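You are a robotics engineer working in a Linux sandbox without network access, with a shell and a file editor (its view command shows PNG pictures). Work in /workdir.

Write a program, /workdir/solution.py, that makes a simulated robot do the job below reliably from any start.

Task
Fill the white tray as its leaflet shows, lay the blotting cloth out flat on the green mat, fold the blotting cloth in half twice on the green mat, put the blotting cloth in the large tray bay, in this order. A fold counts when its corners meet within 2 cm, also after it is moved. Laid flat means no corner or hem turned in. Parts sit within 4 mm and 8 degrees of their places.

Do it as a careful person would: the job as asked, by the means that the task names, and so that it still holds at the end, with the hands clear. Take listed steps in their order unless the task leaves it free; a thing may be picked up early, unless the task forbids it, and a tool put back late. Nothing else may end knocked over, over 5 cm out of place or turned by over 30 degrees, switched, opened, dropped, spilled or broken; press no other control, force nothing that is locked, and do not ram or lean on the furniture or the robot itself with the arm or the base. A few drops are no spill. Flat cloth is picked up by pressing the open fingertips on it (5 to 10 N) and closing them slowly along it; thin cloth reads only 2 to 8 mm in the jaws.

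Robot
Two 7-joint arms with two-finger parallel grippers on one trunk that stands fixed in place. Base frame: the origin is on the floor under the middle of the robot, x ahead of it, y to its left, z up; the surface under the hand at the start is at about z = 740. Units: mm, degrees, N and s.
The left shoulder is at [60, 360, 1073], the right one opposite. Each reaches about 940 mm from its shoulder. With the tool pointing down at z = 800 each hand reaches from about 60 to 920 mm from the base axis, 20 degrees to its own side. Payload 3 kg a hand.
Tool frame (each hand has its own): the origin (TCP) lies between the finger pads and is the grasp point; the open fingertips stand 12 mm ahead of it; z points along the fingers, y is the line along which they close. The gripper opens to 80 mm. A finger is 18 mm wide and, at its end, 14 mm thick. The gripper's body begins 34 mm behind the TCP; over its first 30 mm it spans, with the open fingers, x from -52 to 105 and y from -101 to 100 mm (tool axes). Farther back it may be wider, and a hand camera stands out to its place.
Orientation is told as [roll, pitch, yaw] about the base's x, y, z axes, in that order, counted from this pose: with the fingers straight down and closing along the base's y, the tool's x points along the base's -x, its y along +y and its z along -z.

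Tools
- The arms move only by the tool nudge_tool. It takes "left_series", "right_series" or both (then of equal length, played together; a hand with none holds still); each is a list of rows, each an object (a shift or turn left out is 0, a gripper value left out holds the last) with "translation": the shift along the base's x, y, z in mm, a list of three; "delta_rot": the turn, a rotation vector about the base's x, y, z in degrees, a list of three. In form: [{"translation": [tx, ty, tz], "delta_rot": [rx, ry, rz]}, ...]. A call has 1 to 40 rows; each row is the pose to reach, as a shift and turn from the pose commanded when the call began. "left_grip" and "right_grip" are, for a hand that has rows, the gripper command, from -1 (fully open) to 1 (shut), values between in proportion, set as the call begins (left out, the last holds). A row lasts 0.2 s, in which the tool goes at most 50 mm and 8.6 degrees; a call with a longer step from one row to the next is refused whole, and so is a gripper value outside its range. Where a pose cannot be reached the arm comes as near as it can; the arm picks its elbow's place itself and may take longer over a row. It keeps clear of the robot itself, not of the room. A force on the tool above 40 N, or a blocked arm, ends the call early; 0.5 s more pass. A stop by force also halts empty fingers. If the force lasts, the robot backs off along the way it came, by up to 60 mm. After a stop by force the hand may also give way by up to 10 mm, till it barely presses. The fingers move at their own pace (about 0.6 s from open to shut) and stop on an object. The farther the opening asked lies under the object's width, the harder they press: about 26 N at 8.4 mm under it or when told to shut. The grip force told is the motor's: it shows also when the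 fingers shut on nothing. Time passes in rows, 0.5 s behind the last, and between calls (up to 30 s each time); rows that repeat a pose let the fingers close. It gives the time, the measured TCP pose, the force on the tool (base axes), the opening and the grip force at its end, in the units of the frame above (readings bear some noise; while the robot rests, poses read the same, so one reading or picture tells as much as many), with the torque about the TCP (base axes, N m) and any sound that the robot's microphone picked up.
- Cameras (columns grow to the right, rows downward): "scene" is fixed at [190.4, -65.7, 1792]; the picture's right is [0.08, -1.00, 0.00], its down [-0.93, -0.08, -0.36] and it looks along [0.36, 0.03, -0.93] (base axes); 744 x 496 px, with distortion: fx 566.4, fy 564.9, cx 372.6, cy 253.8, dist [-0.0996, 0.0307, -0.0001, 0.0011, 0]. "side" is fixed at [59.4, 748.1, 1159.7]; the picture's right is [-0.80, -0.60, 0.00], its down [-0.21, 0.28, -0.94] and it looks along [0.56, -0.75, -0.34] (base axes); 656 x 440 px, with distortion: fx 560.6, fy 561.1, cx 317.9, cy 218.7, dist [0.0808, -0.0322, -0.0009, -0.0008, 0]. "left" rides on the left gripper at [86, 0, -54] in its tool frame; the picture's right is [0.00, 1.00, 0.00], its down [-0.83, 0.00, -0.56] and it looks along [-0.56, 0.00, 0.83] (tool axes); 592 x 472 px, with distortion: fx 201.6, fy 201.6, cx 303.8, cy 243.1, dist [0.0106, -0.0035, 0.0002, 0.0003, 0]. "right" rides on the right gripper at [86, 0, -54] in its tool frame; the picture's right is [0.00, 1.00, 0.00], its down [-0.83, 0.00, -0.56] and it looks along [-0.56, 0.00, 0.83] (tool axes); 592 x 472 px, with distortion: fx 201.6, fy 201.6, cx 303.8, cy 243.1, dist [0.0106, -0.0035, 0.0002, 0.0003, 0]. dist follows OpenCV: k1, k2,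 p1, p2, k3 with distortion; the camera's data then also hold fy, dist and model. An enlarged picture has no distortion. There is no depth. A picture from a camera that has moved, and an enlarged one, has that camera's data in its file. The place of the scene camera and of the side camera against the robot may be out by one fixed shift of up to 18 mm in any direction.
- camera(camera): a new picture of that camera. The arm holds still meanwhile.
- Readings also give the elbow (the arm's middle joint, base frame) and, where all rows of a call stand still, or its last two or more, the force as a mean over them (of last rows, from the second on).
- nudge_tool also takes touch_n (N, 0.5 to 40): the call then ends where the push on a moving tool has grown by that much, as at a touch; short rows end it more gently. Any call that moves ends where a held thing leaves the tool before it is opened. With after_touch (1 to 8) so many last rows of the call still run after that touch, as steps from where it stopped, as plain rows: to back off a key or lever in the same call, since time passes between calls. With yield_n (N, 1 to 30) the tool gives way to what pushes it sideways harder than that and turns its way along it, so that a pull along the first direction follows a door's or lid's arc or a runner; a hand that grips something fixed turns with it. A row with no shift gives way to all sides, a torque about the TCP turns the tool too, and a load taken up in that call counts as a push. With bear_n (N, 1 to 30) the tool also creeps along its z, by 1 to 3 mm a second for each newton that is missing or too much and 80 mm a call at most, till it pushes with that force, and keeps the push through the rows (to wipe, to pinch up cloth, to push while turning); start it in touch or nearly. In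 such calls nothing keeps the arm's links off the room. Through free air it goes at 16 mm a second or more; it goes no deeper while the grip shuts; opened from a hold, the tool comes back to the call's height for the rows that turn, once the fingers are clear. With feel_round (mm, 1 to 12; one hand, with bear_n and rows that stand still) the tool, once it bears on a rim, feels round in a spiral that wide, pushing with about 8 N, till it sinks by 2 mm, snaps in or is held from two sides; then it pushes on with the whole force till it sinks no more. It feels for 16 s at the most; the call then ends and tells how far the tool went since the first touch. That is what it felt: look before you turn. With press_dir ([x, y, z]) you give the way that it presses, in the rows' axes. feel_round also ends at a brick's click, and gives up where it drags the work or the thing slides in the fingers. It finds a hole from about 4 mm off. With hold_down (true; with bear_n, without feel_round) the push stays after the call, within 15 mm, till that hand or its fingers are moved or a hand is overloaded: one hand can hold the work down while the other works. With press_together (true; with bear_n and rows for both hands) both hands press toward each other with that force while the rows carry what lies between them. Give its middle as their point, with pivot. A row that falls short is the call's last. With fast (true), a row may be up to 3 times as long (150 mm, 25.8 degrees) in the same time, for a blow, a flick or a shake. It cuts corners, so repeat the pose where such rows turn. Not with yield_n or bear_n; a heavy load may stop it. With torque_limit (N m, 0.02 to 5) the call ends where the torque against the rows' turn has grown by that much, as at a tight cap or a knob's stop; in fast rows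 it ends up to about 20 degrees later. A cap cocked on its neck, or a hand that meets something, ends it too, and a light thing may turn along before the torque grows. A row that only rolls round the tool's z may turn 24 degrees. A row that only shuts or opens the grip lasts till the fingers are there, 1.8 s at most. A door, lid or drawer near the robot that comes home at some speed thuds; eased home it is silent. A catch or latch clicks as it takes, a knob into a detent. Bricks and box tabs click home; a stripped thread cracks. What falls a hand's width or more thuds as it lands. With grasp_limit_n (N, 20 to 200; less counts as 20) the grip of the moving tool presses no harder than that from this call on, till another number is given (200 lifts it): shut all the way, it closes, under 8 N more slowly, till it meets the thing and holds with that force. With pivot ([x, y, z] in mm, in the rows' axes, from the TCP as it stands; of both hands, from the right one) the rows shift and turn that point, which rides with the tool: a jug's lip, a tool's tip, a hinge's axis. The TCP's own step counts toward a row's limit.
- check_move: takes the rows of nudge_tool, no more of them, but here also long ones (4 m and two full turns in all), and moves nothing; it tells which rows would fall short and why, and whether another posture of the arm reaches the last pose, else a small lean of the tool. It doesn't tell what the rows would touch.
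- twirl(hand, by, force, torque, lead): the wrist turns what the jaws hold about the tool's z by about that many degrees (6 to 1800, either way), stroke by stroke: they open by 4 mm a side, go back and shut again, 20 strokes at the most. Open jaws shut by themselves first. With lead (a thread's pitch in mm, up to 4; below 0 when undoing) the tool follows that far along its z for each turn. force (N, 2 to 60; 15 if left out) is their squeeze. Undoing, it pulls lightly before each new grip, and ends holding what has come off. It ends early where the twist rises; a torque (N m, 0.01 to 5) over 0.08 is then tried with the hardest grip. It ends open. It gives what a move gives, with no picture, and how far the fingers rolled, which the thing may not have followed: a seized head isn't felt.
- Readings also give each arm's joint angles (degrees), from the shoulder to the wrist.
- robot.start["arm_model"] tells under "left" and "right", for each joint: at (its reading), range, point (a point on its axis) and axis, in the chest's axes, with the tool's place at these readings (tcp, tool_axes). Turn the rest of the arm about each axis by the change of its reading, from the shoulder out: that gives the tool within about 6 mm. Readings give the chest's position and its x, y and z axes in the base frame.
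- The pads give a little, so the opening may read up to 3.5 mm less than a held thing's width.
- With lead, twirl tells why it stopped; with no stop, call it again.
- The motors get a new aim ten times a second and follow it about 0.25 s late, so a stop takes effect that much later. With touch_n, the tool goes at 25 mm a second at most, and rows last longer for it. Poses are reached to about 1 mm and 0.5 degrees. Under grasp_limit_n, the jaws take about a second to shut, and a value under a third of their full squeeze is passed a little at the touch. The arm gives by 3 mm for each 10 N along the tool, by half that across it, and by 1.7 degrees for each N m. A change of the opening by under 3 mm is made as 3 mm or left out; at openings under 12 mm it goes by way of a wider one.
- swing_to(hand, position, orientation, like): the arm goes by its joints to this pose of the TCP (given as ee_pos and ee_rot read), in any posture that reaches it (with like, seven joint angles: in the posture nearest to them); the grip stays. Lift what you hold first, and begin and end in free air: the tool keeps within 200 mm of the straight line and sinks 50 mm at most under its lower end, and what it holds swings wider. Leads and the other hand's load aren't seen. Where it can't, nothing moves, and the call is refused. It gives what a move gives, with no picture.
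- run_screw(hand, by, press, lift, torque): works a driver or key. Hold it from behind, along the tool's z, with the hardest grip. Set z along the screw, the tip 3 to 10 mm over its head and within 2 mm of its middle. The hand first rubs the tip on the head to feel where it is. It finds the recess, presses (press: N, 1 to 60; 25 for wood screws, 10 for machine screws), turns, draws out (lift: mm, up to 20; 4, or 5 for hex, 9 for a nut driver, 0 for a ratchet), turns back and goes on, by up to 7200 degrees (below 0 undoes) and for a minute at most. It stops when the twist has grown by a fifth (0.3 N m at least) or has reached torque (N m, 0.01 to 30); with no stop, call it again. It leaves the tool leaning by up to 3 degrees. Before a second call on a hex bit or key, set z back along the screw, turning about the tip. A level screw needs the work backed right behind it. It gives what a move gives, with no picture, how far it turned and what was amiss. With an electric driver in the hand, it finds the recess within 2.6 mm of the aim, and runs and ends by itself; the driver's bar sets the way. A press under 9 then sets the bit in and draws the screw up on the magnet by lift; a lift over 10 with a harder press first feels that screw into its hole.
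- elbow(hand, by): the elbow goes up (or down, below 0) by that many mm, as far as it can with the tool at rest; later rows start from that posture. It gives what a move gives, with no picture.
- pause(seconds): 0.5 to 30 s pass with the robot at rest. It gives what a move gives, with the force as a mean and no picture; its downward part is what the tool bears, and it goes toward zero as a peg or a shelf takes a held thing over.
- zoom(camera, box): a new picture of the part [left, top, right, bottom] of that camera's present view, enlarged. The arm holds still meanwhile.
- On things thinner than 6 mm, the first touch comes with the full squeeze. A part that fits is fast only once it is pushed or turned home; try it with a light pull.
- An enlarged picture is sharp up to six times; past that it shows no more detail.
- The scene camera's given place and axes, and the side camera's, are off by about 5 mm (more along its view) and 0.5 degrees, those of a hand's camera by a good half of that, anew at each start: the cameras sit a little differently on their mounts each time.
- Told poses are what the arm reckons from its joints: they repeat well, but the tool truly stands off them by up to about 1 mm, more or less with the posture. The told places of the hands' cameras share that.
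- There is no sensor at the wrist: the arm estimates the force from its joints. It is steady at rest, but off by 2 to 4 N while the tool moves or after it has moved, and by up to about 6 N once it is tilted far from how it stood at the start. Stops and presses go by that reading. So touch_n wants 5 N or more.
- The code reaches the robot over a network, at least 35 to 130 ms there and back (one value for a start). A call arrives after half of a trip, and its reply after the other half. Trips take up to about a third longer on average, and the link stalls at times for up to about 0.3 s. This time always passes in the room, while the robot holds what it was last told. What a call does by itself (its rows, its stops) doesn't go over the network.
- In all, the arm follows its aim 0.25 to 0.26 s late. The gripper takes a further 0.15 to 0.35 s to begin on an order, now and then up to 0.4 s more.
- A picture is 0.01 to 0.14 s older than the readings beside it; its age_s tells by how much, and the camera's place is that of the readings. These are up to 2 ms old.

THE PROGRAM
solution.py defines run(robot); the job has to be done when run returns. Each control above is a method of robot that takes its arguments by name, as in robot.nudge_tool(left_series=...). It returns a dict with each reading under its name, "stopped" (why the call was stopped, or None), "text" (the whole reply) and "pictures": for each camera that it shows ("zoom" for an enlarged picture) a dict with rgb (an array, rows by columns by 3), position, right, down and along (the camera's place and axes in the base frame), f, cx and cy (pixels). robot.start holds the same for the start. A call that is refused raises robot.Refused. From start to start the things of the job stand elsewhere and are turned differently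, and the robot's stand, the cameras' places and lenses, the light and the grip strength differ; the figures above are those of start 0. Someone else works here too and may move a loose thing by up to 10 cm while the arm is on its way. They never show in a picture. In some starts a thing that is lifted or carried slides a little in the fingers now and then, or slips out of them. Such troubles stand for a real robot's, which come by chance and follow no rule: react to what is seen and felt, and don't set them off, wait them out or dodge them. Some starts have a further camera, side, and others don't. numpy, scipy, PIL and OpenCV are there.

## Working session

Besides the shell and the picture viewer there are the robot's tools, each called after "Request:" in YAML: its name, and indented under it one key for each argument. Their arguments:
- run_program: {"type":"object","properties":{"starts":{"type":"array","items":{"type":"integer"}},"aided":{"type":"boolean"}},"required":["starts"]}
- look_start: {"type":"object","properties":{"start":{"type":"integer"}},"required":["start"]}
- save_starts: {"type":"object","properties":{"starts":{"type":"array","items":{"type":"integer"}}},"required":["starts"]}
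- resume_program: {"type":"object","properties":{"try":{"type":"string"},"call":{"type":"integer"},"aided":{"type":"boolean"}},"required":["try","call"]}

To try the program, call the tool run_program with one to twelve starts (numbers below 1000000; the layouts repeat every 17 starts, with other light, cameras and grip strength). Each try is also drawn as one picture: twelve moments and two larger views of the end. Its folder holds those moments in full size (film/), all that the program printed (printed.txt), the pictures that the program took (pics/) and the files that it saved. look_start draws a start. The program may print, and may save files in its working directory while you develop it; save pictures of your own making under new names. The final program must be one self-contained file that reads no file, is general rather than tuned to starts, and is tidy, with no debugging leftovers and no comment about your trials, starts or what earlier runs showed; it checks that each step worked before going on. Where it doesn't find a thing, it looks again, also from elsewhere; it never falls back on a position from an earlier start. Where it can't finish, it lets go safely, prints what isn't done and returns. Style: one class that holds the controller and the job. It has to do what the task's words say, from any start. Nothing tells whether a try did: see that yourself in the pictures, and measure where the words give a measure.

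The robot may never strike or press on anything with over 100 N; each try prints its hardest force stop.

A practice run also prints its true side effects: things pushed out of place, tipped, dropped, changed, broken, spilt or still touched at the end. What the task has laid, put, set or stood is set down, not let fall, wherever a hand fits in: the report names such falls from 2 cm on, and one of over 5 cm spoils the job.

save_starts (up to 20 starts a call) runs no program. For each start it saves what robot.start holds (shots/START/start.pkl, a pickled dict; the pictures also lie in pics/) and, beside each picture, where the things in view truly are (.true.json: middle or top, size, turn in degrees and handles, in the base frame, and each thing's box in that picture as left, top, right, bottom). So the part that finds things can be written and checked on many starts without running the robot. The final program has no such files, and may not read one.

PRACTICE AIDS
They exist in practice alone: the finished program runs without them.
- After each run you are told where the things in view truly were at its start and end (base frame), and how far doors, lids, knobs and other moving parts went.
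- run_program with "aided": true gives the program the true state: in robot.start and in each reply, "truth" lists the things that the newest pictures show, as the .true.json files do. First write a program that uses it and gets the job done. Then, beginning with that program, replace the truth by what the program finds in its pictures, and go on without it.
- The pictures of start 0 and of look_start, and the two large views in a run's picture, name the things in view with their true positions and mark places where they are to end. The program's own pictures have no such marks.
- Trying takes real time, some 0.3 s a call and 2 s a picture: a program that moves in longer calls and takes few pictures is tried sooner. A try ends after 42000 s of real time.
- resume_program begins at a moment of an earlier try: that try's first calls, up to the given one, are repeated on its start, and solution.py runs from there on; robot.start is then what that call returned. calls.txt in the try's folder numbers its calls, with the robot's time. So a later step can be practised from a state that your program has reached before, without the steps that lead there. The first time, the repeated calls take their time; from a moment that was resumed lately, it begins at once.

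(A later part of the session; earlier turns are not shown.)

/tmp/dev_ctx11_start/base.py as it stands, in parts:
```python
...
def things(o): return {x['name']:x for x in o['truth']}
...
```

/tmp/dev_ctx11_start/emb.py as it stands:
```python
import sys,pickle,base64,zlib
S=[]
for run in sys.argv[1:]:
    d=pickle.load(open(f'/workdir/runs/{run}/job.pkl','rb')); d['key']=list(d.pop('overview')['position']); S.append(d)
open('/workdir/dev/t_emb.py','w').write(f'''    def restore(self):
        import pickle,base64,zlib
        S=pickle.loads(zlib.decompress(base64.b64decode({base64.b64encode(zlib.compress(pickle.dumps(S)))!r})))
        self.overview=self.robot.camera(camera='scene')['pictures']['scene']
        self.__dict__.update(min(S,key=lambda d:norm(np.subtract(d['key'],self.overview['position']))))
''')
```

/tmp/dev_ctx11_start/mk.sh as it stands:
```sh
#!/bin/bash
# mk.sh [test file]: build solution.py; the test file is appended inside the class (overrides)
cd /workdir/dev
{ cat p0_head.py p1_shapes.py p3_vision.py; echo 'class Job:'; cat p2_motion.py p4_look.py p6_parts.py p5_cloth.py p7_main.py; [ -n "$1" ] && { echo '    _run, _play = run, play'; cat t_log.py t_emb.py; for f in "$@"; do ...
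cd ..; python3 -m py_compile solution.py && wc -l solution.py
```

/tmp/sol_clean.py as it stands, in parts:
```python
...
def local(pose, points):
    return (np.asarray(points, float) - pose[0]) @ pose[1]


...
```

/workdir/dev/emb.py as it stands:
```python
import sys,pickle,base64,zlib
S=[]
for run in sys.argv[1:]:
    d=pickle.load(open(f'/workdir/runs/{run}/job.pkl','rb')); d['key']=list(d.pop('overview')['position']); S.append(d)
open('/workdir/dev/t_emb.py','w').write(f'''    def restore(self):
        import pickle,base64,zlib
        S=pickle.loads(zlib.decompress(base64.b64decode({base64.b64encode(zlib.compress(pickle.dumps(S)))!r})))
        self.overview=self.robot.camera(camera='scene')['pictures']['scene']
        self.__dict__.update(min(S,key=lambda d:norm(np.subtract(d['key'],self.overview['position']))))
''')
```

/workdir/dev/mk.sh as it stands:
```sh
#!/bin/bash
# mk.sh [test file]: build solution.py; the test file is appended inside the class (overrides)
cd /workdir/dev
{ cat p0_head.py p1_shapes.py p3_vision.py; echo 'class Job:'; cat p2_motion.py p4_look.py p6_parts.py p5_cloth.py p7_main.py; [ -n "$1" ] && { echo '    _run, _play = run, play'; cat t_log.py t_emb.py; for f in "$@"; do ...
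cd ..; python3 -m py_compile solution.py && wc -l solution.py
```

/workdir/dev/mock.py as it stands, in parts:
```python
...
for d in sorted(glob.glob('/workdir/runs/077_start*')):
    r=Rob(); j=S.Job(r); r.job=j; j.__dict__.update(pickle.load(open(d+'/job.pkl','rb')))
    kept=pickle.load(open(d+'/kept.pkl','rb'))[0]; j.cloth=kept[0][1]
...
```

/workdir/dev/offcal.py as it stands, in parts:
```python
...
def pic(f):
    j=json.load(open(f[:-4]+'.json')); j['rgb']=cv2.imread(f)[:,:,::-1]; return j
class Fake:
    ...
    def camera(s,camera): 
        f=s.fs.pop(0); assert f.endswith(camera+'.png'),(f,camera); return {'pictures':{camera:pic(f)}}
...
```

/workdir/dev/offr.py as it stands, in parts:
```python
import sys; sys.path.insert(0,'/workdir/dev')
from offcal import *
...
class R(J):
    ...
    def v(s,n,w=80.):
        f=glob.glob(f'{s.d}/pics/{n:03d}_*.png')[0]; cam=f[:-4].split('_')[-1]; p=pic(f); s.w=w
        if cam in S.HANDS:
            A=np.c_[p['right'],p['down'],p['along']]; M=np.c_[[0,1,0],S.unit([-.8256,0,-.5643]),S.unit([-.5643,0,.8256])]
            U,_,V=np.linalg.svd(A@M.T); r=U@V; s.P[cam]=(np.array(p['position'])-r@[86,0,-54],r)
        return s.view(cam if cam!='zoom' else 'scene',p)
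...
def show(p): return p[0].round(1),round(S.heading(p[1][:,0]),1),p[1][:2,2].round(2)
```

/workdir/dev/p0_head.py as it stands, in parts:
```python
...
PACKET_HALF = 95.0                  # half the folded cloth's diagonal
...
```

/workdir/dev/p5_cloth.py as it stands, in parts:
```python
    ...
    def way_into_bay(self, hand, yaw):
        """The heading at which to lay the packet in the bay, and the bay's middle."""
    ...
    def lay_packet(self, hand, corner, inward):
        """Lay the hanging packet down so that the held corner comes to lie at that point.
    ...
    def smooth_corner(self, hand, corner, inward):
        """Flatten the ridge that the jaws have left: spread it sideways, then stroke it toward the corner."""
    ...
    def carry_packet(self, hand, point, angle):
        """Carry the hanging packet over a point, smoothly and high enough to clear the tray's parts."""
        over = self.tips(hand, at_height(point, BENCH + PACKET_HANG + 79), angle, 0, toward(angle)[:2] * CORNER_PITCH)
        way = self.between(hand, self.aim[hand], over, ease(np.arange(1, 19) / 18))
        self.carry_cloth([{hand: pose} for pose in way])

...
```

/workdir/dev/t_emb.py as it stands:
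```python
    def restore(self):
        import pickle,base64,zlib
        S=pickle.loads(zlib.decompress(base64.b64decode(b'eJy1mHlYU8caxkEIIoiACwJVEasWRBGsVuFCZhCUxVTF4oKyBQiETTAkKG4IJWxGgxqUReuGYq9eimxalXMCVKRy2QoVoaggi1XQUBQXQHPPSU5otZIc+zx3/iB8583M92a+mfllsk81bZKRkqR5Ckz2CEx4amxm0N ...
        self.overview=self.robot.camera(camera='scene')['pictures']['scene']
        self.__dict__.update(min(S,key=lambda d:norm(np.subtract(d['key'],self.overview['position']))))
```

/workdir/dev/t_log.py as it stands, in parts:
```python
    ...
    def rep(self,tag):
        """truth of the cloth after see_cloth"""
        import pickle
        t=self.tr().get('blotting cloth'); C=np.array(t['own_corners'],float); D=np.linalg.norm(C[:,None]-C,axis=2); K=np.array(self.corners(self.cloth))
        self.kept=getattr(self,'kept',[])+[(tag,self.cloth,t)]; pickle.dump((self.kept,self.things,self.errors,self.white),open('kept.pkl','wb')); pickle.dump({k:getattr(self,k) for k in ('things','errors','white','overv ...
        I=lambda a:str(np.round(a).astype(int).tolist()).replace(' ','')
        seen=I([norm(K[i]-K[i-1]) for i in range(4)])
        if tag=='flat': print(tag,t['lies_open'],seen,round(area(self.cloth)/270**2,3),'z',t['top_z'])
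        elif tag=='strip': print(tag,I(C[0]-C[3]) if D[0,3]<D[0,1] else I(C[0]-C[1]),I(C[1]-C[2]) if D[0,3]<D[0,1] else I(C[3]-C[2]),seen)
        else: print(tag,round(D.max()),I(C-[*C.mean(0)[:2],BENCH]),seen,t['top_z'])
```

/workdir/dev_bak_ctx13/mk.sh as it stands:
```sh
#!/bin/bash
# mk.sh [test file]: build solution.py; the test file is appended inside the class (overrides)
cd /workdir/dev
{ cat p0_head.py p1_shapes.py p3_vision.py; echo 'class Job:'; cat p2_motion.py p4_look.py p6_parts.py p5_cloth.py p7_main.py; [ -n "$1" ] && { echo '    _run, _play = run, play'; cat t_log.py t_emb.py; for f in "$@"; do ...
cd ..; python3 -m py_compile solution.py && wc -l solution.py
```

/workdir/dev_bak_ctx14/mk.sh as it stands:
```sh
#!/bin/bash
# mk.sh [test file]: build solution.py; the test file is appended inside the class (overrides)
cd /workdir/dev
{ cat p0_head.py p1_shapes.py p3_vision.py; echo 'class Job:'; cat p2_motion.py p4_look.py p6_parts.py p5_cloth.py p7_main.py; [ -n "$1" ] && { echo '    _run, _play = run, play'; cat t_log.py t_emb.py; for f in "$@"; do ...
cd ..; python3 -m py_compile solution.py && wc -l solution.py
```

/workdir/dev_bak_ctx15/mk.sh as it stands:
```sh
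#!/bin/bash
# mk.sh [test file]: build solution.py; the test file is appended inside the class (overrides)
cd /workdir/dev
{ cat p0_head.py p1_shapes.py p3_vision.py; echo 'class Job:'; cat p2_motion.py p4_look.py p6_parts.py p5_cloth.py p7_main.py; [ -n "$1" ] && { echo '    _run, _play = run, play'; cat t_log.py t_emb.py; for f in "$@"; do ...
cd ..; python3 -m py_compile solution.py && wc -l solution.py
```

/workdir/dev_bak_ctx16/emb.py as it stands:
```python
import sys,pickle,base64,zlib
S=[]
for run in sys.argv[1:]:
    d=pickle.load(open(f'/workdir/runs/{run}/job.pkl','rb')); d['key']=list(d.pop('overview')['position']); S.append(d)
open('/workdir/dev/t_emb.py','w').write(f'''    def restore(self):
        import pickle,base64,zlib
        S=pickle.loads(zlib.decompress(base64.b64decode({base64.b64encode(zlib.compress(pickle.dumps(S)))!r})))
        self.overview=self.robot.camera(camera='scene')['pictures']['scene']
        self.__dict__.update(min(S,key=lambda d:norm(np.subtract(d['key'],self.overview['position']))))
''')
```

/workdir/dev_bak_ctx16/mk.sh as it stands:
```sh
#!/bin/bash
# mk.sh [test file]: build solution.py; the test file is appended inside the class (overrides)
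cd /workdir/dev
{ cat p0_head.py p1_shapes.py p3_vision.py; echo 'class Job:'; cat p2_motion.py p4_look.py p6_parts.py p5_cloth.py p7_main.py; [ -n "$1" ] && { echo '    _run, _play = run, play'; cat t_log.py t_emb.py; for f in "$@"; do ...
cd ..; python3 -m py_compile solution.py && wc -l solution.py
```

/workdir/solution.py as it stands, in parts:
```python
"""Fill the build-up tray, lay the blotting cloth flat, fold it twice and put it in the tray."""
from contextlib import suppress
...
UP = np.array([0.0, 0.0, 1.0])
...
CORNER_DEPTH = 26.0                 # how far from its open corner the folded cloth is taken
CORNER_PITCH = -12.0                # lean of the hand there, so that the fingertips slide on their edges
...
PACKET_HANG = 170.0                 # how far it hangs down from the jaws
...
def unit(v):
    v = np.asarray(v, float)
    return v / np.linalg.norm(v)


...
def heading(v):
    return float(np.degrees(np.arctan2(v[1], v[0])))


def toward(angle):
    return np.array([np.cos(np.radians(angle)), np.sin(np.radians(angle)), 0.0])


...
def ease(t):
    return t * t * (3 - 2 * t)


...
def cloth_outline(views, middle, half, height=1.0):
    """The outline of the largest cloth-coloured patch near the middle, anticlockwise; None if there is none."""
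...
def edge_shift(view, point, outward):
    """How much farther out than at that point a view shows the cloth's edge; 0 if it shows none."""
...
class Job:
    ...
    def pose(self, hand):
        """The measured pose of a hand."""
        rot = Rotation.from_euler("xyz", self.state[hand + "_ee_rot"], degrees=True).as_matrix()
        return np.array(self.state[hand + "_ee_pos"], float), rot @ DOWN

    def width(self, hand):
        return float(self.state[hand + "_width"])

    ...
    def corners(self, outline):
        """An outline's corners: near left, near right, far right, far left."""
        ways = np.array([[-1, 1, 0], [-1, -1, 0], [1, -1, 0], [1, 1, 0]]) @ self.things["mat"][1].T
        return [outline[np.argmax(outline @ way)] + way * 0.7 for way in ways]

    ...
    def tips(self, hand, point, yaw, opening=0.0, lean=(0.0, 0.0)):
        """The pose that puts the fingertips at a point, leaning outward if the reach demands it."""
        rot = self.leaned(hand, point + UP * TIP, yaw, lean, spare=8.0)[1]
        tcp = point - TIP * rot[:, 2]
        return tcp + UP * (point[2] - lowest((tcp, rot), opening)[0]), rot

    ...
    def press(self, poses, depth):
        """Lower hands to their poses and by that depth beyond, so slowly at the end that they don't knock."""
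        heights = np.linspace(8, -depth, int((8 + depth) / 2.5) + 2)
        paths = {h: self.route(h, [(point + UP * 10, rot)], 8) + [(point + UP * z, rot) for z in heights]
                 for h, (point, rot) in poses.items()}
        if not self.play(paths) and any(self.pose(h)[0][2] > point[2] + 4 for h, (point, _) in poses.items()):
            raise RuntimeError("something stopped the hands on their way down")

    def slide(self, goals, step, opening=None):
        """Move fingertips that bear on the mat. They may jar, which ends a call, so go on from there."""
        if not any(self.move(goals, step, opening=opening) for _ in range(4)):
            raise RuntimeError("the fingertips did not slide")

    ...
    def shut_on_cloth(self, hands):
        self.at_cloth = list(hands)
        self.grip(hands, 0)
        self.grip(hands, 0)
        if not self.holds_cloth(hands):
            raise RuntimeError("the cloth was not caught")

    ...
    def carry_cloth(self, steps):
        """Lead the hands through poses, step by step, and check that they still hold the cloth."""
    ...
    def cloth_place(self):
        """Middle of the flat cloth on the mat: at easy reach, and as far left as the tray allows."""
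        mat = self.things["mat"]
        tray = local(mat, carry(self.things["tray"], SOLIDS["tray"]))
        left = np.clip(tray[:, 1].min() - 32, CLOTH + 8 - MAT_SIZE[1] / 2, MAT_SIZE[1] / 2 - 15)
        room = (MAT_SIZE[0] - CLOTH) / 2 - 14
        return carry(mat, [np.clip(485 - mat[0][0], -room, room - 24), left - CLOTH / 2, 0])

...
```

```bash
cd /workdir; awk '$1>=221 && $1<=236' runs/081_start123/calls.txt | tr '\n' ';'; cat > /tmp/mk123.py <<'E'
import sys; sys.path.insert(0,'/workdir/dev')
from offr import *
r=R('081_start123')
r.filled=list(S.PLACES)
tr=r.things['tray']
import glob
z=sorted(glob.glob(r.d+'/pics/*_zoom.png')); print([f.split('/')[-1][:3] for f in z])
print({k:show(v) for k,v in r.things.items()})
mid=r.cloth_place()
r.cloth=S.cloth_outline([r.v(223)],mid,260)
K=r.corners(r.cloth); print(np.round(K,1))
_,corner,_,opp=K; inward=S.unit(opp-corner); yaw=S.heading(inward)
view=r.v(225); spot=corner+inward*S.CORNER_DEPTH; sides=(S.toward(yaw-45),S.toward(yaw+45))
for side,across in (sides,sides[::-1]):
    e=S.edge_shift(view,corner+side*16,-across); print('shift',e); spot=spot-across*e
print(spot,yaw,S.CORNER_DEPTH,S.CORNER_PITCH)
pickle.dump(dict(things=r.things,errors=r.errors,white=r.white,overview=pic(r.d+'/pics/002_scene.png'),tray_home=tr,filled=[],cloth=r.cloth,spot0=spot,stage=3),open(r.d+'/job.pkl','wb'))
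E
python3 /tmp/mk123.py; grep -n "^CORNER\|^PACKET\|^RIDGE" solution.py; sed -n '/^def edge_shift/,/^def /p' solution.py; sed -n '/def check_cloth/,/def edge_point/p' solution.py
```

```text
221 442.3 s zoom;222 447.8 s nudge_tool;223 452.4 s nudge_tool;224 457.6 s nudge_tool;225 457.6 s zoom;226 457.8 s zoom;227 457.9 s zoom;228 458.0 s zoom;229 458.1 s zoom;230 464.7 s nudge_tool;231 468.3 s nudge_tool;232 469.9 s nudge_tool;233 473.8 s nudge_tool;234 475.1 s elbow;235 479.5 s nudge_tool;236 479.6 s zoom;['023', '024', '025', '027', '028', '029', '035', '036', '037', '038', '039', '040', '041', '042', '066', '067', '068', '069', '097', '098', '099', '100', '126', '127', '128', '129', '134', '135', '136', '137', '171', '172', '186', '223', '258', '262', '263', '264', '265', '266', '274', '275', '276', '277', '278', '283', '284', '285', '286', '287', '293', '294', '295', '296', '297', '304', '305', '306', '307', '308']
{'mat': (array([ 605.8, -255.2,  740. ]), -0.1, array([-0., -0.])), 'tray': (array([593. ,  47.2, 740. ]), -88.3, array([0., 0.]))}
[[ 489.2 -223.   740. ]
 [ 485.7 -359.5  740. ]
 [ 616.6 -372.1  740. ]
 [ 629.9 -234.9  740. ]]
shift -1.0284253622962172
shift -0.8184457153121532
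[ 506.23 -341.53  740.  ] 40.828478401742395 26.0 -12.0
32:CORNER_DEPTH = 26.0                 # how far from its open corner the folded cloth is taken
33:CORNER_PITCH = -12.0                # lean of the hand there, so that the fingertips slide on their edges
34:RIDGE_DEPTH = 58.0                  # how far from that corner the ridge left by the jaws is spread
35:PACKET_HALF = 95.0                  # half the folded cloth's diagonal
36:PACKET_HANG = 170.0                 # how far it hangs down from the jaws
def edge_shift(view, point, outward):
    """How much farther out than at that point a view shows the cloth's edge; 0 if it shows none."""
    steps = np.arange(-10, 10.5, 0.5)
    spots = point + UP + steps[:, None, None] * outward + np.arange(-6, 7, 2)[:, None] * np.cross(UP, outward)
    profile = sample(shade(view, "teal"), project(view, spots)).mean(axis=1)
    fall = np.nan_to_num(profile[:-6] - profile[6:])
    return float(np.average(steps[3:-3], weights=(fall - 0.6 * fall.max()).clip(0))) if fall.max() > 0.2 else 0.0


def corner_angle(outline, corner):
    def check_cloth(self, view):
        """Make sure that the cloth's edges are where they were: those near a hand, or else those seen from above."""
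        inside, outside = self.cloth_rim(view)
        near = np.isfinite(inside - outside) & (np.linalg.norm((self.cloth - view["place"])[:, :2], axis=1) < 100)
        if near.any() and ((inside - outside)[near] > 0.15).mean() > 0.6:
            return
        middle = self.cloth.mean(axis=0)
        inside, outside = self.cloth_rim(self.zoom(middle, 210)[0])
        changed = ((inside > 0.5) & (outside < 0.5)).mean() < 0.15 or (outside > 0.5).mean() > 0.03
        if changed and norm(middle - self.doubted) > 4:
            self.doubted = middle
            raise RuntimeError("the cloth seems to have been moved")

    # ---------------------------------------------------------------- planning grasps

    def obstacles(self, *but):
        return np.vstack([carry(pose, SOLIDS[name]) for name, pose in self.things.items()
                          if name in SOLIDS and name not in but])

    @staticmethod
    def room(pose, opening, points):
        """The gripper's clearance at a pose and on its way down to it."""
        gaps = [clearance((pose[0] + UP * rise, pose[1]), opening, points) for rise in (0, 20)]
        return min(gaps + [lowest(pose, opening)[1] - BENCH - 12])

    def strain(self, hand, pose):
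        """What it costs the arm to hold a pose; infinite where it can't."""
        if not self.reaches(hand, pose):
            return np.inf
        yaw, lean = yaw_and_lean(pose[1])
        return (0.1 * norm(lean) + 0.05 * max(0, abs(self.roll(hand, pose[0], yaw)) - 90)
                + 0.1 * max(0, 15 - self.spare_reach(hand, pose)))

    def grasps(self, thing):
        """Ways to take a part, each as its cost, the gripper's pose and the part's pose in the gripper."""
        pose = self.things[thing]
        offsets, spins, rolls = {
            "plate": ((0, -10, 10, -18, 18), (0, 180), (0,)),
            "cup": ((0,), range(0, 360, 15), (0,)),
            "brush": (range(-50, 41, 10), (0, 180), (0, -4, 4, -8, 8, -12, 12, -18, 18))}[thing]
        for offset, spin, pitch, roll in product(offsets, spins, (0, -8, 8, -16, 16, -24, 24), rolls):
            yaw = heading(pose[1][:, 0]) + spin
            rot = tool_rot(yaw, (pitch * toward(yaw) + roll * toward(yaw + 90))[:2])
            if thing == "brush":
                tcp = carry(pose, [offset, 0, 0]) - (TIP - 7) * rot[:, 2]
                shallow = max(0.0, BENCH - 0.7 - lowest((tcp, rot), 12)[0])
                tcp, axis = tcp - shallow * rot[:, 2], pose[1][:, 0]
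                across = unit(np.cross(axis, rot[:, 2]))
                part = pose[0], np.c_[axis, across, np.cross(axis, across)]
                cost = 0.004 * (offset - 5) ** 2 + 0.2 * abs(roll) + 2 * shallow if shallow < 4 else np.inf
            else:
                point = carry(pose, [offset, 0, 8.5 if thing == "plate" else 24])
                tcp = point - TIP * rot[:, 2]
                tcp = tcp + UP * (point[2] - lowest((tcp, rot), 0)[0])
                part = pose if thing == "plate" else placed(*pose[0][:2], yaw, pose[0][2])
                cost = 0.2 * abs(offset)
            if cost < np.inf:
                yield cost + 0.1 * abs(pitch), (tcp, rot), chain(inverse((tcp, rot)), part)

    def places(self, thing):
        """The poses in which a part sits in the tray as the leaflet shows."""
        spins = {"plate": (0, 180), "cup": range(0, 360, 15), "brush": (0,)}[thing]
        return [chain(self.things["tray"], (np.array(PLACES[thing]), turn(UP * spin))) for spin in spins]

    def spare_places(self, thing):
        """Free spots on the mat, to put a part down for a while."""
        spots = carry(self.things["mat"], list(product((-80, 0, 80), (80, 20, -40, -100), [4.5 * (thing == "brush")])))
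        free = [spot for spot in spots if np.linalg.norm((self.obstacles(thing) - spot)[:, :2], axis=1).min() > 110]
        return [(spot, turn(UP * yaw)) for spot in free[:4] for yaw in range(0, 360, 45)]

    def plan(self, thing, places):
        """The best hand, gripper pose, hold and place (by its number) to move a part; None if there is none."""
        points, picks, best = self.obstacles(thing), [], (np.inf, None)
        for cost, pose, held in self.grasps(thing):
            costs = {hand: cost + self.strain(hand, pose) for hand in HANDS}
            if min(costs.values()) == np.inf:
                continue
            gap = min(self.room(pose, JAWS[thing][1], points), clearance(pose, JAWS[thing][0], points))
            if gap > 0.5:
                picks += [(costs[hand] + max(0, 6 - gap), hand, pose, held) for hand in HANDS]
        for cost, hand, pose, held in sorted(picks, key=lambda pick: pick[0]):
            for number, place in enumerate(places):
                end = chain(place, inverse(held))
                total = cost + self.strain(hand, end) + 0.004 * norm(turn_vector(end[1] @ pose[1].T))
                if total < best[0] and (gap := self.room((end[0] + UP * 3, end[1]), JAWS[thing][2], points)) > 0.5:
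                    total += max(0, 3 - gap)
                    best = min(best, (total, (hand, pose, held, number)), key=lambda option: option[0])
        return best[1]

    # ---------------------------------------------------------------- moving parts

    def hover(self, hand, thing, pose, opening, height):
        """Stand over a pose at a thing and look; returns the pose set right by what the hand sees."""
        fixed = chain(inverse(self.things[thing]), pose)
        self.park([other(hand)])
        self.travel({hand: (at_height(pose[0], BENCH + height), pose[1])}, opening=opening)
        if not self.still_there(self.look(hand), thing):
            raise RuntimeError(f"the {thing} has been moved")
        return pose if thing == "brush" else chain(self.things[thing], fixed)

    def lower(self, hand, pose):
        """Go down to a pose, gently at the end; returns how far short of it something stopped the hand."""
        if self.move({hand: [(at_height(pose[0], self.aim[hand][0][2]), pose[1]), (pose[0] + UP * 22, pose[1])]}, 14):
            self.move({hand: pose}, 4, touch_n=7)
        return self.pose(hand)[0][2] - pose[0][2]

    def holds(self, hand, thing):
        return -5 < self.width(hand) - JAWS[thing][0] < 3.5

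    def carry_part(self, hand, thing, held, goal):
        """Carry a part to a pose of the gripper, as low as the things in the way allow."""
        start, points = self.aim[hand], self.obstacles(thing)
        low, high = SOLIDS[thing].min(axis=0) - 10, SOLIDS[thing].max(axis=0) + [10, 10, 100]
        shares = np.linspace(0, 1, 17)
        for rise, late in product((0, 15, 35, 60, 110), (1, 2.5)):
            ends = [(at_height(point, max(start[0][2], goal[0][2]) + rise), rot) for point, rot in (start, goal)]
            path = [(a[0], b[1]) for a, b in zip(self.between(hand, *ends, ease(shares)),
                                                 self.between(hand, *ends, ease(shares) ** late))]
            inside = (local(chain(pose, held), points) for pose in path[3:])
            if (all(clearance(pose, JAWS[thing][0], points) > 8 for pose in path[3:])
                    and not any(((low < near) & (near < high)).all(axis=1).any() for near in inside)):
                break
        short = norm(goal[0] - start[0]) < 10 and norm(turn_vector(goal[1] @ start[1].T)) < 5
        if not self.move({hand: goal if short else path + [goal]}, 30) or not self.holds(hand, thing):
            raise RuntimeError(f"the {thing} left the fingers")

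    def line_up(self, hand, thing, held, places, number):
        """Lift a part and bring it over its place; returns the gripper's pose for setting it down."""
        self.shift([hand], UP * 32, 8)
        for height in (30, 30, 110, 30, 110, 30):
            goal = chain(places(thing)[number], inverse(held))
            self.carry_part(hand, thing, held, (goal[0] + UP * height, goal[1]))
            self.things[thing] = chain(self.pose(hand), held)
            with suppress(RuntimeError):
                if places != self.places or self.still_there(self.look(hand), "tray") and height == 30:
                    return chain(places(thing)[number], inverse(held))
        raise RuntimeError("the tray was lost from sight")

    def move_part(self, thing, places):
        """Take a part and set it down at one of its places. Returns False if no grasp can do that."""
        plan = self.plan(thing, places(thing))
        if plan is None:
            return False
        hand, pose, held, number = plan
        pose = self.hover(hand, thing, pose, JAWS[thing][1], 85 if thing == "cup" else 60)
        if self.lower(hand, pose) > 3:
            raise RuntimeError(f"something lies in the way to the {thing}")
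        self.grip([hand], 0)
        try:
            if not self.holds(hand, thing):
                raise RuntimeError(f"the {thing} was not caught")
            pose = self.line_up(hand, thing, held, places, number)
        finally:
            self.grip([hand], 0)
            if self.holds(hand, thing):
                self.lower(hand, (pose[0] + UP * (thing == "plate"), pose[1]))
            self.things[thing] = chain(pose, held)
            self.grip([hand], max(JAWS[thing][2], self.width(hand) + 6), 3)
            self.shift([hand], UP * 45, 12)
        if thing == "cup" and places == self.places:
            self.centre_cup(hand)
        return True

    def centre_cup(self, hand):
        """Shut the jaws on the cup once more, crosswise, in case it slid in them and stands on its ring's rim."""
        point, yaw = carry(self.things["tray"], PLACES["cup"]) + UP * 24, yaw_and_lean(self.aim[hand][1])[0]
        for spin in (90, -90, 65, -65, 115, -115):
            pose = self.level_tips(hand, point, yaw + spin, 0)
            if self.reaches(hand, pose) and self.room(pose, 76, self.obstacles("cup")) > 2:
                if self.move({hand: (pose[0] + UP * 45, pose[1])}, opening=76) and self.lower(hand, pose) < 3:
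                    self.grip([hand], 0)
                    self.grip([hand], 66, 3)
                self.shift([hand], UP * 45, 12)
                return

    def rake(self, thing, pull, spots, opening):
        """Draw a thing along, the fingertips behind it at the best of the spots (point, distance, cost)."""
        points, others, options = self.obstacles(), self.obstacles(thing, "leaflet"), []
        for (spot, distance, cost), hand, pitch, gap in product(spots, HANDS, range(0, 25, 4), (11, 13, 16, 20)):
            rot = tool_rot(heading(-pull), -pull[:2] * pitch)
            tcp = spot - pull * gap - TIP * rot[:, 2]
            pose = tcp + UP * (spot[2] - lowest((tcp, rot), opening)[0]), rot
            by = pull * (gap - 9 + max(12, distance))
            room = min(self.room(pose, opening, points), clearance((pose[0] + by, rot), opening, others))
            if room > 0.3:
                options.append((cost + self.strain(hand, pose) + 2 * max(0, 4 - room), hand, pose, by))
        cost, hand, pose, by = min(options, key=lambda option: option[0], default=(np.inf,) * 4)
        if cost == np.inf:
            return False
        if self.lower(hand, self.hover(hand, thing, pose, opening, 60)) > 3:
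            raise RuntimeError(f"the fingers did not get behind the {thing}")
        self.shift([hand], by, 4)
        self.shift([hand], -pull * 3 + UP * 45, 12)
        return True

    def shift_rest(self):
        """Draw the brush rest a little toward the robot, once only. Returns whether it did."""
        if self.rest_shifted:
            return False
        rest = self.things["rest"]
        pull = rest[1][:, 1] * -np.sign(rest[1][:, 1] @ self.things["leaflet"][1][:, 0])
        self.rest_shifted = self.rake("rest", pull, [(rest[0] - pull * 15 + UP * 12, 38, 0)], 80)
        return self.rest_shifted

    def draw_out(self, thing):
        """Make room for the gripper's body between a part and the leaflet. Returns False if that can't be done."""
        pose, leaflet = self.things[thing], self.things["leaflet"]
        pull = -leaflet[1][:, 0]
        if thing != "brush":
            behind = pose[0] - pull * ((pose[0] - carry(pose, SOLIDS[thing])) @ pull).max()
            return self.rake(thing, pull, [(behind + UP * 8, 84 + local(leaflet, pose[0])[0], 0)], 30)
        others, spots, least = local(leaflet, self.obstacles("brush", "leaflet")), [], np.inf
        for s in range(-50, 51, 5):
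            spot = carry(pose, [s, 0, 0])
            swept = line((s - 14 if s > 0 else -85, 0, 0), (85 if s > 0 else s + 14, 0, 0))[:, :3]
            ahead, beside, _ = (local(leaflet, carry(pose, swept))[:, None] - others).T
            free = ahead[(np.abs(beside) < 6) & (ahead > 0)].min(initial=200) - 26
            wanted = 74 + local(leaflet, spot)[0]
< truncated lines 243-536 >
...ge is to lie, so that a hand fits at its left end."""
        mat, ahead, points = self.things["mat"], np.cross(beside, UP), self.obstacles()
        nearest = max(410.0, mat[0][0] - MAT_SIZE[0] / 2 + 55)

        def cost(place):
            left, right = place + beside * (CLOTH / 2 + 4), place - beside * (CLOTH / 2 + 4)
            gap = min(beyond_tray(self.things["tray"], line(left, left + ahead * CLOTH / 2)[:, :3]).min() - 3,
                      clearance(self.end_grasp(left + ahead * CLOTH / 2 * END_SHARE, -beside), END_PINCH, points))
            over = -MAT_SIZE[1] / 2 - local(mat, right)[1]
            return (5 * max(0, 6 - gap) + max(0, over + 25) * 0.3 + max(0, over + 8)
                    + 0.05 * abs((place - middle) @ beside) + 0.08 * abs(place[0] - nearest - 10))

        return min((middle + ahead * (x - middle[0]) + beside * y
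                    for x in nearest + np.arange(-20, 51, 10) for y in range(-40, 31, 2)), key=cost)

    def fold_across(self):
        """First fold: both hands lift the cloth's middle line and lay it down away from the robot."""
        near_left, near_right, far_right, far_left = self.corners(self.cloth)
        left, right = (near_left + far_left) / 2, (near_right + far_right) / 2
        angle = heading(left - right)
        left, right = self.edge_point(left, toward(angle)), self.edge_point(right, -toward(angle))
        view = self.reach_cloth(self.line_grasp(right, left), PINCH)["right"]
        for corner, outward in ((near_right, toward(angle + 90)), (far_right, toward(angle - 90))):
            right = right + outward * edge_shift(view, corner + toward(angle) * 12, outward) / 2
        self.pinch(self.line_grasp(right, left))
        middle, span = (left + right) / 2, norm(left - right) - 2 * PINCH_SIDE
        hang, (ahead, beside) = (CLOTH - PINCH) / 2, self.things["mat"][1].T[:2]
        place, square = self.strip_place(middle, beside), heading(beside)
        way = [place + ahead * s + UP * z for s, z in self.laying_way(hang, 20, 9) + [(hang + 10, 6)]]
        rise = way[0] - middle
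        self.carry_cloth([self.pair(middle + rise * [k ** 3, k ** 3, k] + UP * 6 * (1 - k),
                                    angle + (square - angle) * k ** 3, span) for k in ease(np.arange(1, 15) / 14)]
                         + [self.pair(point, square, span) for point in way])
        self.grip(HANDS, 24, 3)
        self.move({h: [(self.aim[h][0] + ahead * s + UP * z, self.aim[h][1]) for s, z in ((18, 8), (30, 45))]
                   for h in HANDS}, 12)

    def load(self, hand):
        """Force and torque on a hand at rest."""
        self.play({hand: [self.aim[hand]] * 3})
        return np.r_[self.state[hand + "_wrist_force"], self.state[hand + "_ft_torque"]]

    def take_end(self, hand, edge, along):
        """Take both layers at the strip's end: the finger on the mat pushes them against the other."""
        tilt = END_TILT
        self.reach_cloth({hand: self.end_grasp(edge, along)}, END_PINCH)
        for _ in range(4):
            point, rot = self.end_grasp(edge, along, tilt)
            self.move({hand: [(point + UP * 12, rot), (point + UP * 5, rot)]}, 6)
            free = self.load(hand)
            self.move({hand: (point - UP * 5, rot)}, 2.5)
            load = self.load(hand) - free
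            lever = 1000 * np.cross(along, UP) @ load[3:] / max(load[2], 8.0)
            if -18 < lever < 15:
                break
            tilt = np.clip(tilt + 0.015 * (lever + 2), 0.5, 2.4)
        self.play({hand: [(point - UP * 5 + along * (END_PINCH / 2 - 2) * k, rot) for k in (0.1, 0.45, 0.8, 1, 1, 1)]},
                  0, grasp_limit_n=40)
        self.shut_on_cloth([hand])

    def pinning(self, hand, pin, along, opening=0.0):
        """The pose in which one fingertip stays on a point while the other, a little raised, moves off along."""
        yaw = min(heading(along) + np.array([90, -90]), key=lambda yaw: abs(self.roll(hand, pin, yaw)))
        rot = tool_rot(yaw, along[:2] * 4)
        return pin - TIP * rot[:, 2] + rot[:, 1] * np.sign(rot[:, 1] @ along) * opening / 2, rot

    def spread_jaws(self, hand, pin, along, widest):
        """Hold the cloth down with one finger while the other smooths it out."""
        self.press({hand: self.pinning(hand, pin, along)}, 0)
        for opening in range(16, widest + 1, 16):
            self.move({hand: self.pinning(hand, pin, along, opening)}, 4, opening=opening)
        self.shift([hand], UP * 50, 12)

    def stroke(self, hand, pin, along, widest):
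        """Shut the jaws over a point of the cloth, and smooth it out from there."""
        self.move({hand: [self.aim[hand]] * 3 + [self.pinning(hand, pin + UP * 50, along)]}, 20, opening=0)
        self.spread_jaws(hand, pin, along, widest)

    def fold_over(self):
        """Second fold: the right hand turns the strip's left end over like a page, onto its right end."""
        near_left, near_right, far_right, far_left = self.corners(self.cloth)
        along = unit(near_right + far_right - near_left - far_left)

        def ends(share):
            return (self.edge_point(near_left + (far_left - near_left) * share, -along),
                    self.edge_point(near_right + (far_right - near_right) * share, along))

        left, right = ends(END_SHARE)
        start, stop = END_PINCH - 6, norm(right - left) - END_PINCH - 6
        radius = (stop - END_PINCH + 4) / 2 - 6
        way = [(start + 3, 14), (start + 18, 30), (start + 50, 62), (stop - radius - 20, radius - 4)]
        way += [(stop - radius * (1 - np.sin(a)), max(12, radius * np.cos(a))) for a in np.radians(range(0, 91, 15))]
        self.take_end("right", left, along)
        course = unit(right - left + np.cross(along, UP))
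        goals = [self.tips("right", left + course * s + UP * z, heading(along) + 90) for s, z in way]
        self.carry_cloth([{"right": pose} for pose in self.route("right", goals, 10)])
        self.spread_jaws("right", left + course * stop + UP * 1.5, along, 64)
        for share in (0.68, 0.28):
            self.stroke("right", ends(share)[1] - along * (END_PINCH + 44) + UP * 0.5, along, 80)

    # ---------------------------------------------------------------- putting the cloth away

    def way_into_bay(self, hand, yaw):
        """The heading at which to lay the packet in the bay, and the bay's middle."""
        tray, parts = self.things["tray"], self.obstacles("tray")
        bay = carry(tray, [*BAY, TRAY_FLOOR])

        def cost(angle):
            end, ridge = (bay - toward(angle) * (PACKET_HALF - depth) for depth in (CORNER_DEPTH - 8, RIDGE_DEPTH + 7))
            poses = (self.tips(hand, end + UP * 2, angle), self.tips(hand, ridge, angle),
                     self.pinning(hand, ridge, -toward(angle), 64))
            return (abs(wrap(angle - yaw)) + 10 * max(0, abs(self.roll(hand, end, angle)) - 130)
                    + 30 * norm(yaw_and_lean(poses[0][1])[1])
                    + 50 * max(0, 8 - min(clearance(pose, 64, parts) for pose in poses)))

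        return min(heading(tray[1][:, 0]) + np.array([45, 135, 225, 315]), key=cost), bay

    def take_corner(self, hand):
        """Lift the packet by its open corner, where all four layers end; returns the way it points."""
        _, corner, _, opposite = self.corners(self.cloth)
        inward = unit(opposite - corner)
        yaw, lean = heading(inward), inward[:2] * CORNER_PITCH
        view = self.reach_cloth({hand: self.tips(hand, corner + inward * CORNER_DEPTH, yaw, 80, lean)}, 80)[hand]
        spot, sides = corner + inward * CORNER_DEPTH, (toward(yaw - 45), toward(yaw + 45))
        for side, across in (sides, sides[::-1]):
            spot = spot - across * edge_shift(view, corner + side * 16, -across)
        point, rot = self.tips(hand, spot, yaw, 80, lean)
        self.press({hand: (point, rot)}, 0.8)
        for opening in (64, 48, 32, 16):
            self.slide({hand: (point - UP * 0.8, rot)}, 3, opening)
        self.shut_on_cloth([hand])
        way = [spot + inward * 80 * k * k + UP * (4 + (PACKET_HANG + 75) * k) for k in ease(np.arange(1, 17) / 16)]
        self.carry_cloth([{hand: self.tips(hand, point, yaw, 0, lean)} for point in way])
        return yaw

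    def lay_packet(self, hand, corner, inward):
        """Lay the hanging packet down so that the held corner comes to lie at that point.

        The hand lands low and going a little backward, so that the cloth is slack when it is let go.
        """
        start = corner + inward * (CORNER_DEPTH + PACKET_HANG + 4)
        landing = [(PACKET_HANG + s, z) for s, z in ((14, 12), (19, 8), (16, 4), (10, 2), (4, 2))]
        way = [start - inward * s + UP * z for s, z in self.laying_way(PACKET_HANG, 30, 18) + landing]
        self.carry_cloth([{hand: self.tips(hand, point, heading(inward), 0, inward[:2] * CORNER_PITCH)}
                          for point in [way[0] + UP * 5] + way])
        self.grip([hand], 64, 4)
        self.shift([hand], UP * 45, 15)

    def smooth_corner(self, hand, corner, inward):
        """Flatten the ridge that the jaws have left: spread it sideways, then stroke it toward the corner."""
        point, rot = self.tips(hand, corner + inward * RIDGE_DEPTH + UP * 0.3, heading(inward))
        self.move({hand: (point + UP * 50, rot)}, 20, opening=44)
        self.press({hand: (point, rot)}, 0)
        for back, opening in ((5, 56), (10, 68), (15, 80)):
            self.slide({hand: (point + inward * back, rot)}, 2, opening)
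        self.shift([hand], UP * 50, 12)
        self.stroke(hand, corner + inward * (RIDGE_DEPTH + 10) + UP, -inward, 64)

    def carry_packet(self, hand, point, angle):
        """Carry the hanging packet over a point, smoothly and high enough to clear the tray's parts."""
        over = self.tips(hand, at_height(point, BENCH + PACKET_HANG + 79), angle, 0, toward(angle)[:2] * CORNER_PITCH)
        way = self.between(hand, self.aim[hand], over, ease(np.arange(1, 19) / 18))
        self.carry_cloth([{hand: pose} for pose in way])

    def put_away(self):
        """Carry the packet to the bay, see that the tray still stands there, and lay the packet in it."""
        hand = "right"
        angle = self.take_corner(hand)
        for before in (60, 100, 20, 60):
            angle, bay = self.way_into_bay(hand, angle)
            self.carry_packet(hand, bay - toward(angle) * before, angle)
            with suppress(RuntimeError):
                if self.still_there(self.look(hand), "tray"):
                    break
        angle, bay = self.way_into_bay(hand, angle)
        corner = bay - toward(angle) * (PACKET_HALF + 8)
        self.carry_packet(hand, bay + toward(angle) * (PACKET_HALF + 50), angle)
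        self.lay_packet(hand, corner, toward(angle))
        self.smooth_corner(hand, corner, toward(angle))

    # ---------------------------------------------------------------- the job

    def __init__(self, robot):
        self.robot, self.state = robot, robot.start
        self.aim = {hand: self.pose(hand) for hand in HANDS}
        self.shoulder = {"left": np.array([60.0, 360.0, 1073.0]), "right": np.array([60.0, -360.0, 1073.0])}
        self.errors = {camera: np.zeros(6) for camera in ("scene", *HANDS)}
        self.white, self.things, self.scene, self.filled = {}, {}, [], []
        self.overview, self.tray_home, self.cloth, self.rest_shifted = None, None, None, False
        self.at_cloth, self.stage, self.laid_away, self.doubted = [], 0, True, np.zeros(3)
        self.troubles = (RuntimeError, ValueError, robot.Refused)

    def let_go(self):
        """Set down on the mat what cloth the hands still hold, and take them away."""
        self.aim = {hand: self.pose(hand) for hand in HANDS}
        hands = [hand for hand in self.at_cloth if 0.8 < self.width(hand) < 20]
        self.at_cloth = []
        if hands:
            middle = np.mean([self.aim[hand][0] for hand in hands], axis=0)
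            if middle[2] > BENCH + 80:
                self.shift(hands, at_height(self.cloth_place(), middle[2]) - middle - [60, 0, 0], 15)
            height = middle[2] - BENCH - TIP - 12
            self.shift(hands, [height / 2, 0, -height], 10)
            self.grip(hands, 50, 3)
        self.park()

    def attempt(self, step, *arguments):
        """Try a step; where it goes wrong, say so and let go."""
        try:
            return step(*arguments)
        except self.troubles as trouble:
            print(f"Trying again: {trouble}.")
            self.let_go()
            return None

    def cloth_stage(self):
        """What the cloth's outline shows: 1 flat, 2 folded once, 3 folded twice, 4 in the bay, 0 none of these."""
        corners = np.array(self.corners(self.cloth))
        sides = np.linalg.norm(corners - np.roll(corners, -1, axis=0), axis=1)
        if (np.abs(local(self.things["tray"], self.cloth)[:, :2] - BAY) < np.divide(BAY_SIZE, 2) + 5).all():
            return 4
        if (np.abs(local(self.things["mat"], self.cloth)[:, :2]) > np.divide(MAT_SIZE, 2) + 5).any():
            return 0
        if area(self.cloth) > 0.975 * CLOTH ** 2 and all(corner_angle(self.cloth, c) < 125 for c in corners):
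            return 1
        if (np.abs(sides - [CLOTH, CLOTH / 2] * 2) < 16).all():
            return 2
        return 3 if (np.abs(sides - CLOTH / 2) < 24).all() else 0

    def spread_cloth(self):
        if self.make_room():
            self.fill_tray()
            self.see_cloth()
        right, left, inset = self.cloth_edge()
        self.lay_out(self.lift_edge(right, left, inset), inset > 0)
        self.draw_onto_mat()

    def stow_cloth(self):
        """Lay the cloth out, fold it twice and put it away, choosing each step by how the cloth lies."""
        steps = self.spread_cloth, self.fold_across, self.fold_over, self.put_away
        self.see_cloth()
        for _ in range(9):
            self.attempt(steps[self.stage])
            self.see_cloth(carry(self.things["tray"], [*BAY, 0]) if self.stage == 3 else self.cloth_place())
            seen = self.cloth_stage()
            self.stage = seen if seen <= self.stage + 1 else 0
            if self.stage == len(steps):
                return
        raise RuntimeError("the cloth did not lie as it should")

    def run(self):
        try:
            self.calibrate()
            self.survey("tray", "leaflet", "rest", *PLACES)
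            self.see_cloth()
            self.attempt(self.make_room)
            self.fill_tray()
            self.stow_cloth()
            self.fill_tray()
        except self.troubles as trouble:
            with suppress(*self.troubles):
                self.let_go()
            left = [f"put the {part} in the tray" for part in PLACES if part not in self.filled]
            print(f"Stopped: {trouble}. Not done: {', '.join(left + CLOTH_STEPS[self.stage:])}.")
        else:
            print("Done: the tray is filled and the folded cloth lies in its large bay.")


def run(robot):
    Job(robot).run()
```

```bash
cd /workdir; python3 dev/emb.py 081_start123; cat > dev/t_p1.py <<'E'
    def lg(self,tag,save=False):
        r=self.robot.camera(camera='right'); t=[t for t in r['truth'] if t['name']=='blotting cloth']
        I=lambda a:str(np.round(a).astype(int).tolist()).replace(' ','')
        C=np.array(t[0]['own_corners'],float)-self.spot0 if t else np.zeros((4,3))
        print(tag,self.width('right'),I(self.pose('right')[0]-self.spot0),I(np.c_[C@self.iw,C@np.cross(UP,self.iw),C[:,2]]))
    def run(self):
        self.restore(); hand='right'
        _, corner, _, opposite = self.corners(self.cloth)
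        self.iw=inward = unit(opposite - corner)
        yaw, lean = heading(inward), inward[:2] * CORNER_PITCH
        p,r=self.tips(hand, corner + inward * CORNER_DEPTH, yaw, 80, lean); print(self.aim[hand][0]-p); self.aim[hand]=(p+UP*24,r)
        spot=self.spot0; self.lg('before')
        point, rot = self.tips(hand, spot, yaw, 80, lean)
        self.press({hand: (point, rot)}, 0.8); self.lg('pressed')
        for opening in (64, 48, 32, 16):
            self.slide({hand: (point - UP * 0.8, rot)}, 3, opening); self.lg(opening)
        self.shut_on_cloth([hand]); self.lg('shut')
        way = [spot + inward * 80 * k * k + UP * (4 + (PACKET_HANG + 75) * k) for k in ease(np.arange(1, 17) / 16)]
        for a,b in ((0,3),(3,5),(5,8),(8,16)):
            self.carry_cloth([{hand: self.tips(hand, point, yaw, 0, lean)} for point in way[a:b]]); self.lg(f'up{b}')
        self.robot.camera(camera='scene')
E
bash dev/mk.sh dev/t_p1.py
```

```text
1671 solution.py
```

Request:
resume_program:
  try: "081_start123"
  call: 191
  aided: true

```text
start 123: the program ran to its end; ended at 388 s after 24 calls; force stops 0; side effects: bu cloth is still touched; picture: runs/083_start123/film.png
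truly, at the start (base frame, mm): build-up tray middle [592.0, 47.0, 752.0], turned -88.0 degrees; welled mixing plate middle [740.0, 251.0, 747.0], turned -92.0 degrees; rinsing cup middle [810.0, 333.0, 765.0], turned -3.0 degrees; build-up brush middle [838.0, 33.0, 763.0], turned -80.0 degrees; blotting cloth middle [566.0, 302.0, 742.0], its own corners [[417.0, 328.0, 741.0], [449.0, 201.0, 741.0], [706.0, 215.0, 741.0], [655.0, 240.0, 752.0]], 59% lying open; green mat top [605.0, -255.0, 740.0], turned -90.0 degrees; large tray bay top [646.0, 49.0, 744.0], turned -88.0 degrees; incisor section middle [851.0, -186.0, 763.0], turned -90.0 degrees; premolar die middle [850.0, -144.0, 760.0], turned -90.0 degrees; premolar section middle [850.0, -102.0, 762.0], turned -90.0 degrees; molar die middle [850.0, -228.0, 760.0], turned -90.0 degrees; single molar section middle [895.0, -186.0, 762.0], turned -90.0 degrees; canine die middle [895.0, -144.0, 760.0], turned -90.0 degrees; canine section middle [895.0, -228.0, 763.0], turned -90.0 degrees; double molar section middle [895.0, -102.0, 762.0], turned -90.0 degrees; die rack middle [895.0, -165.0, 753.0], turned -90.0 degrees
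truly, at the end (base frame, mm): build-up tray middle [594.0, 47.0, 752.0], turned -88.0 degrees; welled mixing plate middle [509.0, 84.0, 751.0], turned -88.0 degrees; rinsing cup middle [512.0, -13.0, 769.0], turned -2.0 degrees; build-up brush middle [460.0, 45.0, 763.0], turned -88.0 degrees; blotting cloth middle [596.0, -265.0, 946.0], its own corners [[549.0, -303.0, 1010.0], [556.0, -300.0, 995.0], [562.0, -296.0, 1004.0], [558.0, -298.0, 1005.0]], 15% lying open; green mat top [605.0, -255.0, 740.0], turned -90.0 degrees; large tray bay top [648.0, 49.0, 744.0], turned -88.0 degrees; ball nut middle [685.0, -493.0, 752.0], turned -90.0 degrees; joint cover middle [752.0, -493.0, 747.0], turned -90.0 degrees; molar die middle [850.0, -228.0, 760.0], turned -90.0 degrees; incisor section middle [851.0, -186.0, 763.0], turned -90.0 degrees; premolar die middle [850.0, -144.0, 760.0], turned -90.0 degrees; canine section middle [895.0, -228.0, 763.0], turned -90.0 degrees; numbered cast base middle [890.0, -360.0, 757.0], turned -90.0 degrees; premolar section middle [850.0, -102.0, 762.0], turned -90.0 degrees; single molar section middle [895.0, -186.0, 762.0], turned -90.0 degrees
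[-0.774149   -0.37941327 24.49757941]
before 79.8 [0,0,38] [[-24,14,1],[-25,12,1],[-13,-1,5],[-18,1,4]]
pressed 79.8 [2,1,15] [[-24,16,1],[-25,12,1],[-13,0,4],[-18,2,4]]
64 64.0 [2,1,15] [[-23,6,1],[-24,4,1],[-12,-7,4],[-17,-6,4]]
48 48.3 [2,2,15] [[-23,1,1],[-24,-1,1],[-11,-12,6],[-16,-6,8]]
32 30.8 [2,2,15] [[-21,3,14],[-16,1,13],[-8,-8,20],[-10,-2,18]]
16 15.4 [2,2,15] [[-18,-1,23],[-15,-1,15],[-7,-2,19],[-8,0,20]]
shut 6.3 [2,1,15] [[-22,0,21],[-17,-1,14],[-8,-3,16],[-12,-2,17]]
up3 3.8 [2,1,41] [[-22,1,48],[-15,-1,32],[-7,-2,42],[-11,-2,43]]
up5 3.8 [4,3,75] [[-20,1,81],[-12,-2,66],[-5,-2,76],[-8,-1,77]]
up8 3.8 [17,14,141] [[-2,1,148],[5,-1,132],[12,-1,142],[8,-1,143]]
up16 3.8 [62,54,264] [[58,1,270],[65,-1,255],[72,-2,264],[68,-1,265]]
```

```bash
cd /workdir; cat > dev/t_p1.py <<'E'
    def lg(self,tag,save=False):
        r=self.robot.camera(camera='right'); t=[t for t in r['truth'] if t['name']=='blotting cloth']
        I=lambda a:str(np.round(a).astype(int).tolist()).replace(' ','')
        C=np.array(t[0]['own_corners'],float) if t else np.zeros((4,3))
        print(tag,self.width('right'),I(self.pose('right')[0]),I(local(self.pose('right'),C)))
    def run(self):
        self.restore(); hand='right'
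        _, corner, _, opposite = self.corners(self.cloth)
        self.iw=inward = unit(opposite - corner)
        yaw, lean = heading(inward), inward[:2] * CORNER_PITCH
        p,r=self.tips(hand, corner + inward * CORNER_DEPTH, yaw, 80, lean); self.aim[hand]=(p+UP*24,r)
        spot=self.spot0
        point, rot = self.tips(hand, spot, yaw, 80, lean)
        self.press({hand: (point, rot)}, 0.8)
        for opening in (64, 48, 32, 16):
            self.slide({hand: (point - UP * 0.8, rot)}, 3, opening); print(self.width(hand),end=' ')
        self.shut_on_cloth([hand]); print(self.width(hand))
        way = [spot + inward * 80 * k * k + UP * (4 + (PACKET_HANG + 75) * k) for k in ease(np.arange(1, 17) / 16)]
        self.carry_cloth([{hand: self.tips(hand, point, yaw, 0, lean)} for point in way]); self.lg('up')
        angle, bay = self.way_into_bay(hand, yaw)
        self.carry_packet(hand, bay - toward(angle) * 60, angle); self.lg('over')
        corner = bay - toward(angle) * (PACKET_HALF + 8)
        self.carry_packet(hand, bay + toward(angle) * (PACKET_HALF + 50), angle); self.lg('start')
        self.lay_packet(hand, corner, toward(angle)); self.lg('laid')
        self.smooth_corner(hand, corner, toward(angle)); self.lg('smooth')
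E
bash dev/mk.sh dev/t_p1.py; awk '$1>=191 && $1<=205' runs/081_start123/calls.txt | tr '\n' ';'; ls runs/081_start123/film
```

```text
1675 solution.py
191 372.0 s camera;192 374.0 s nudge_tool;193 375.1 s nudge_tool;194 377.4 s nudge_tool;195 379.5 s nudge_tool;196 380.7 s nudge_tool;197 386.3 s nudge_tool;198 387.1 s nudge_tool;199 390.9 s nudge_tool;200 395.1 s nudge_tool;201 395.1 s camera;202 399.4 s nudge_tool;203 406.0 s nudge_tool;204 408.2 s nudge_tool;205 409.4 s nudge_tool;00_0s.png
01_25s.png
02_64s.png
03_81s.png
04_112s.png
05_141s.png
06_180s.png
07_230s.png
08_291s.png
09_347s.png
10_437s.png
11_534s.png
```

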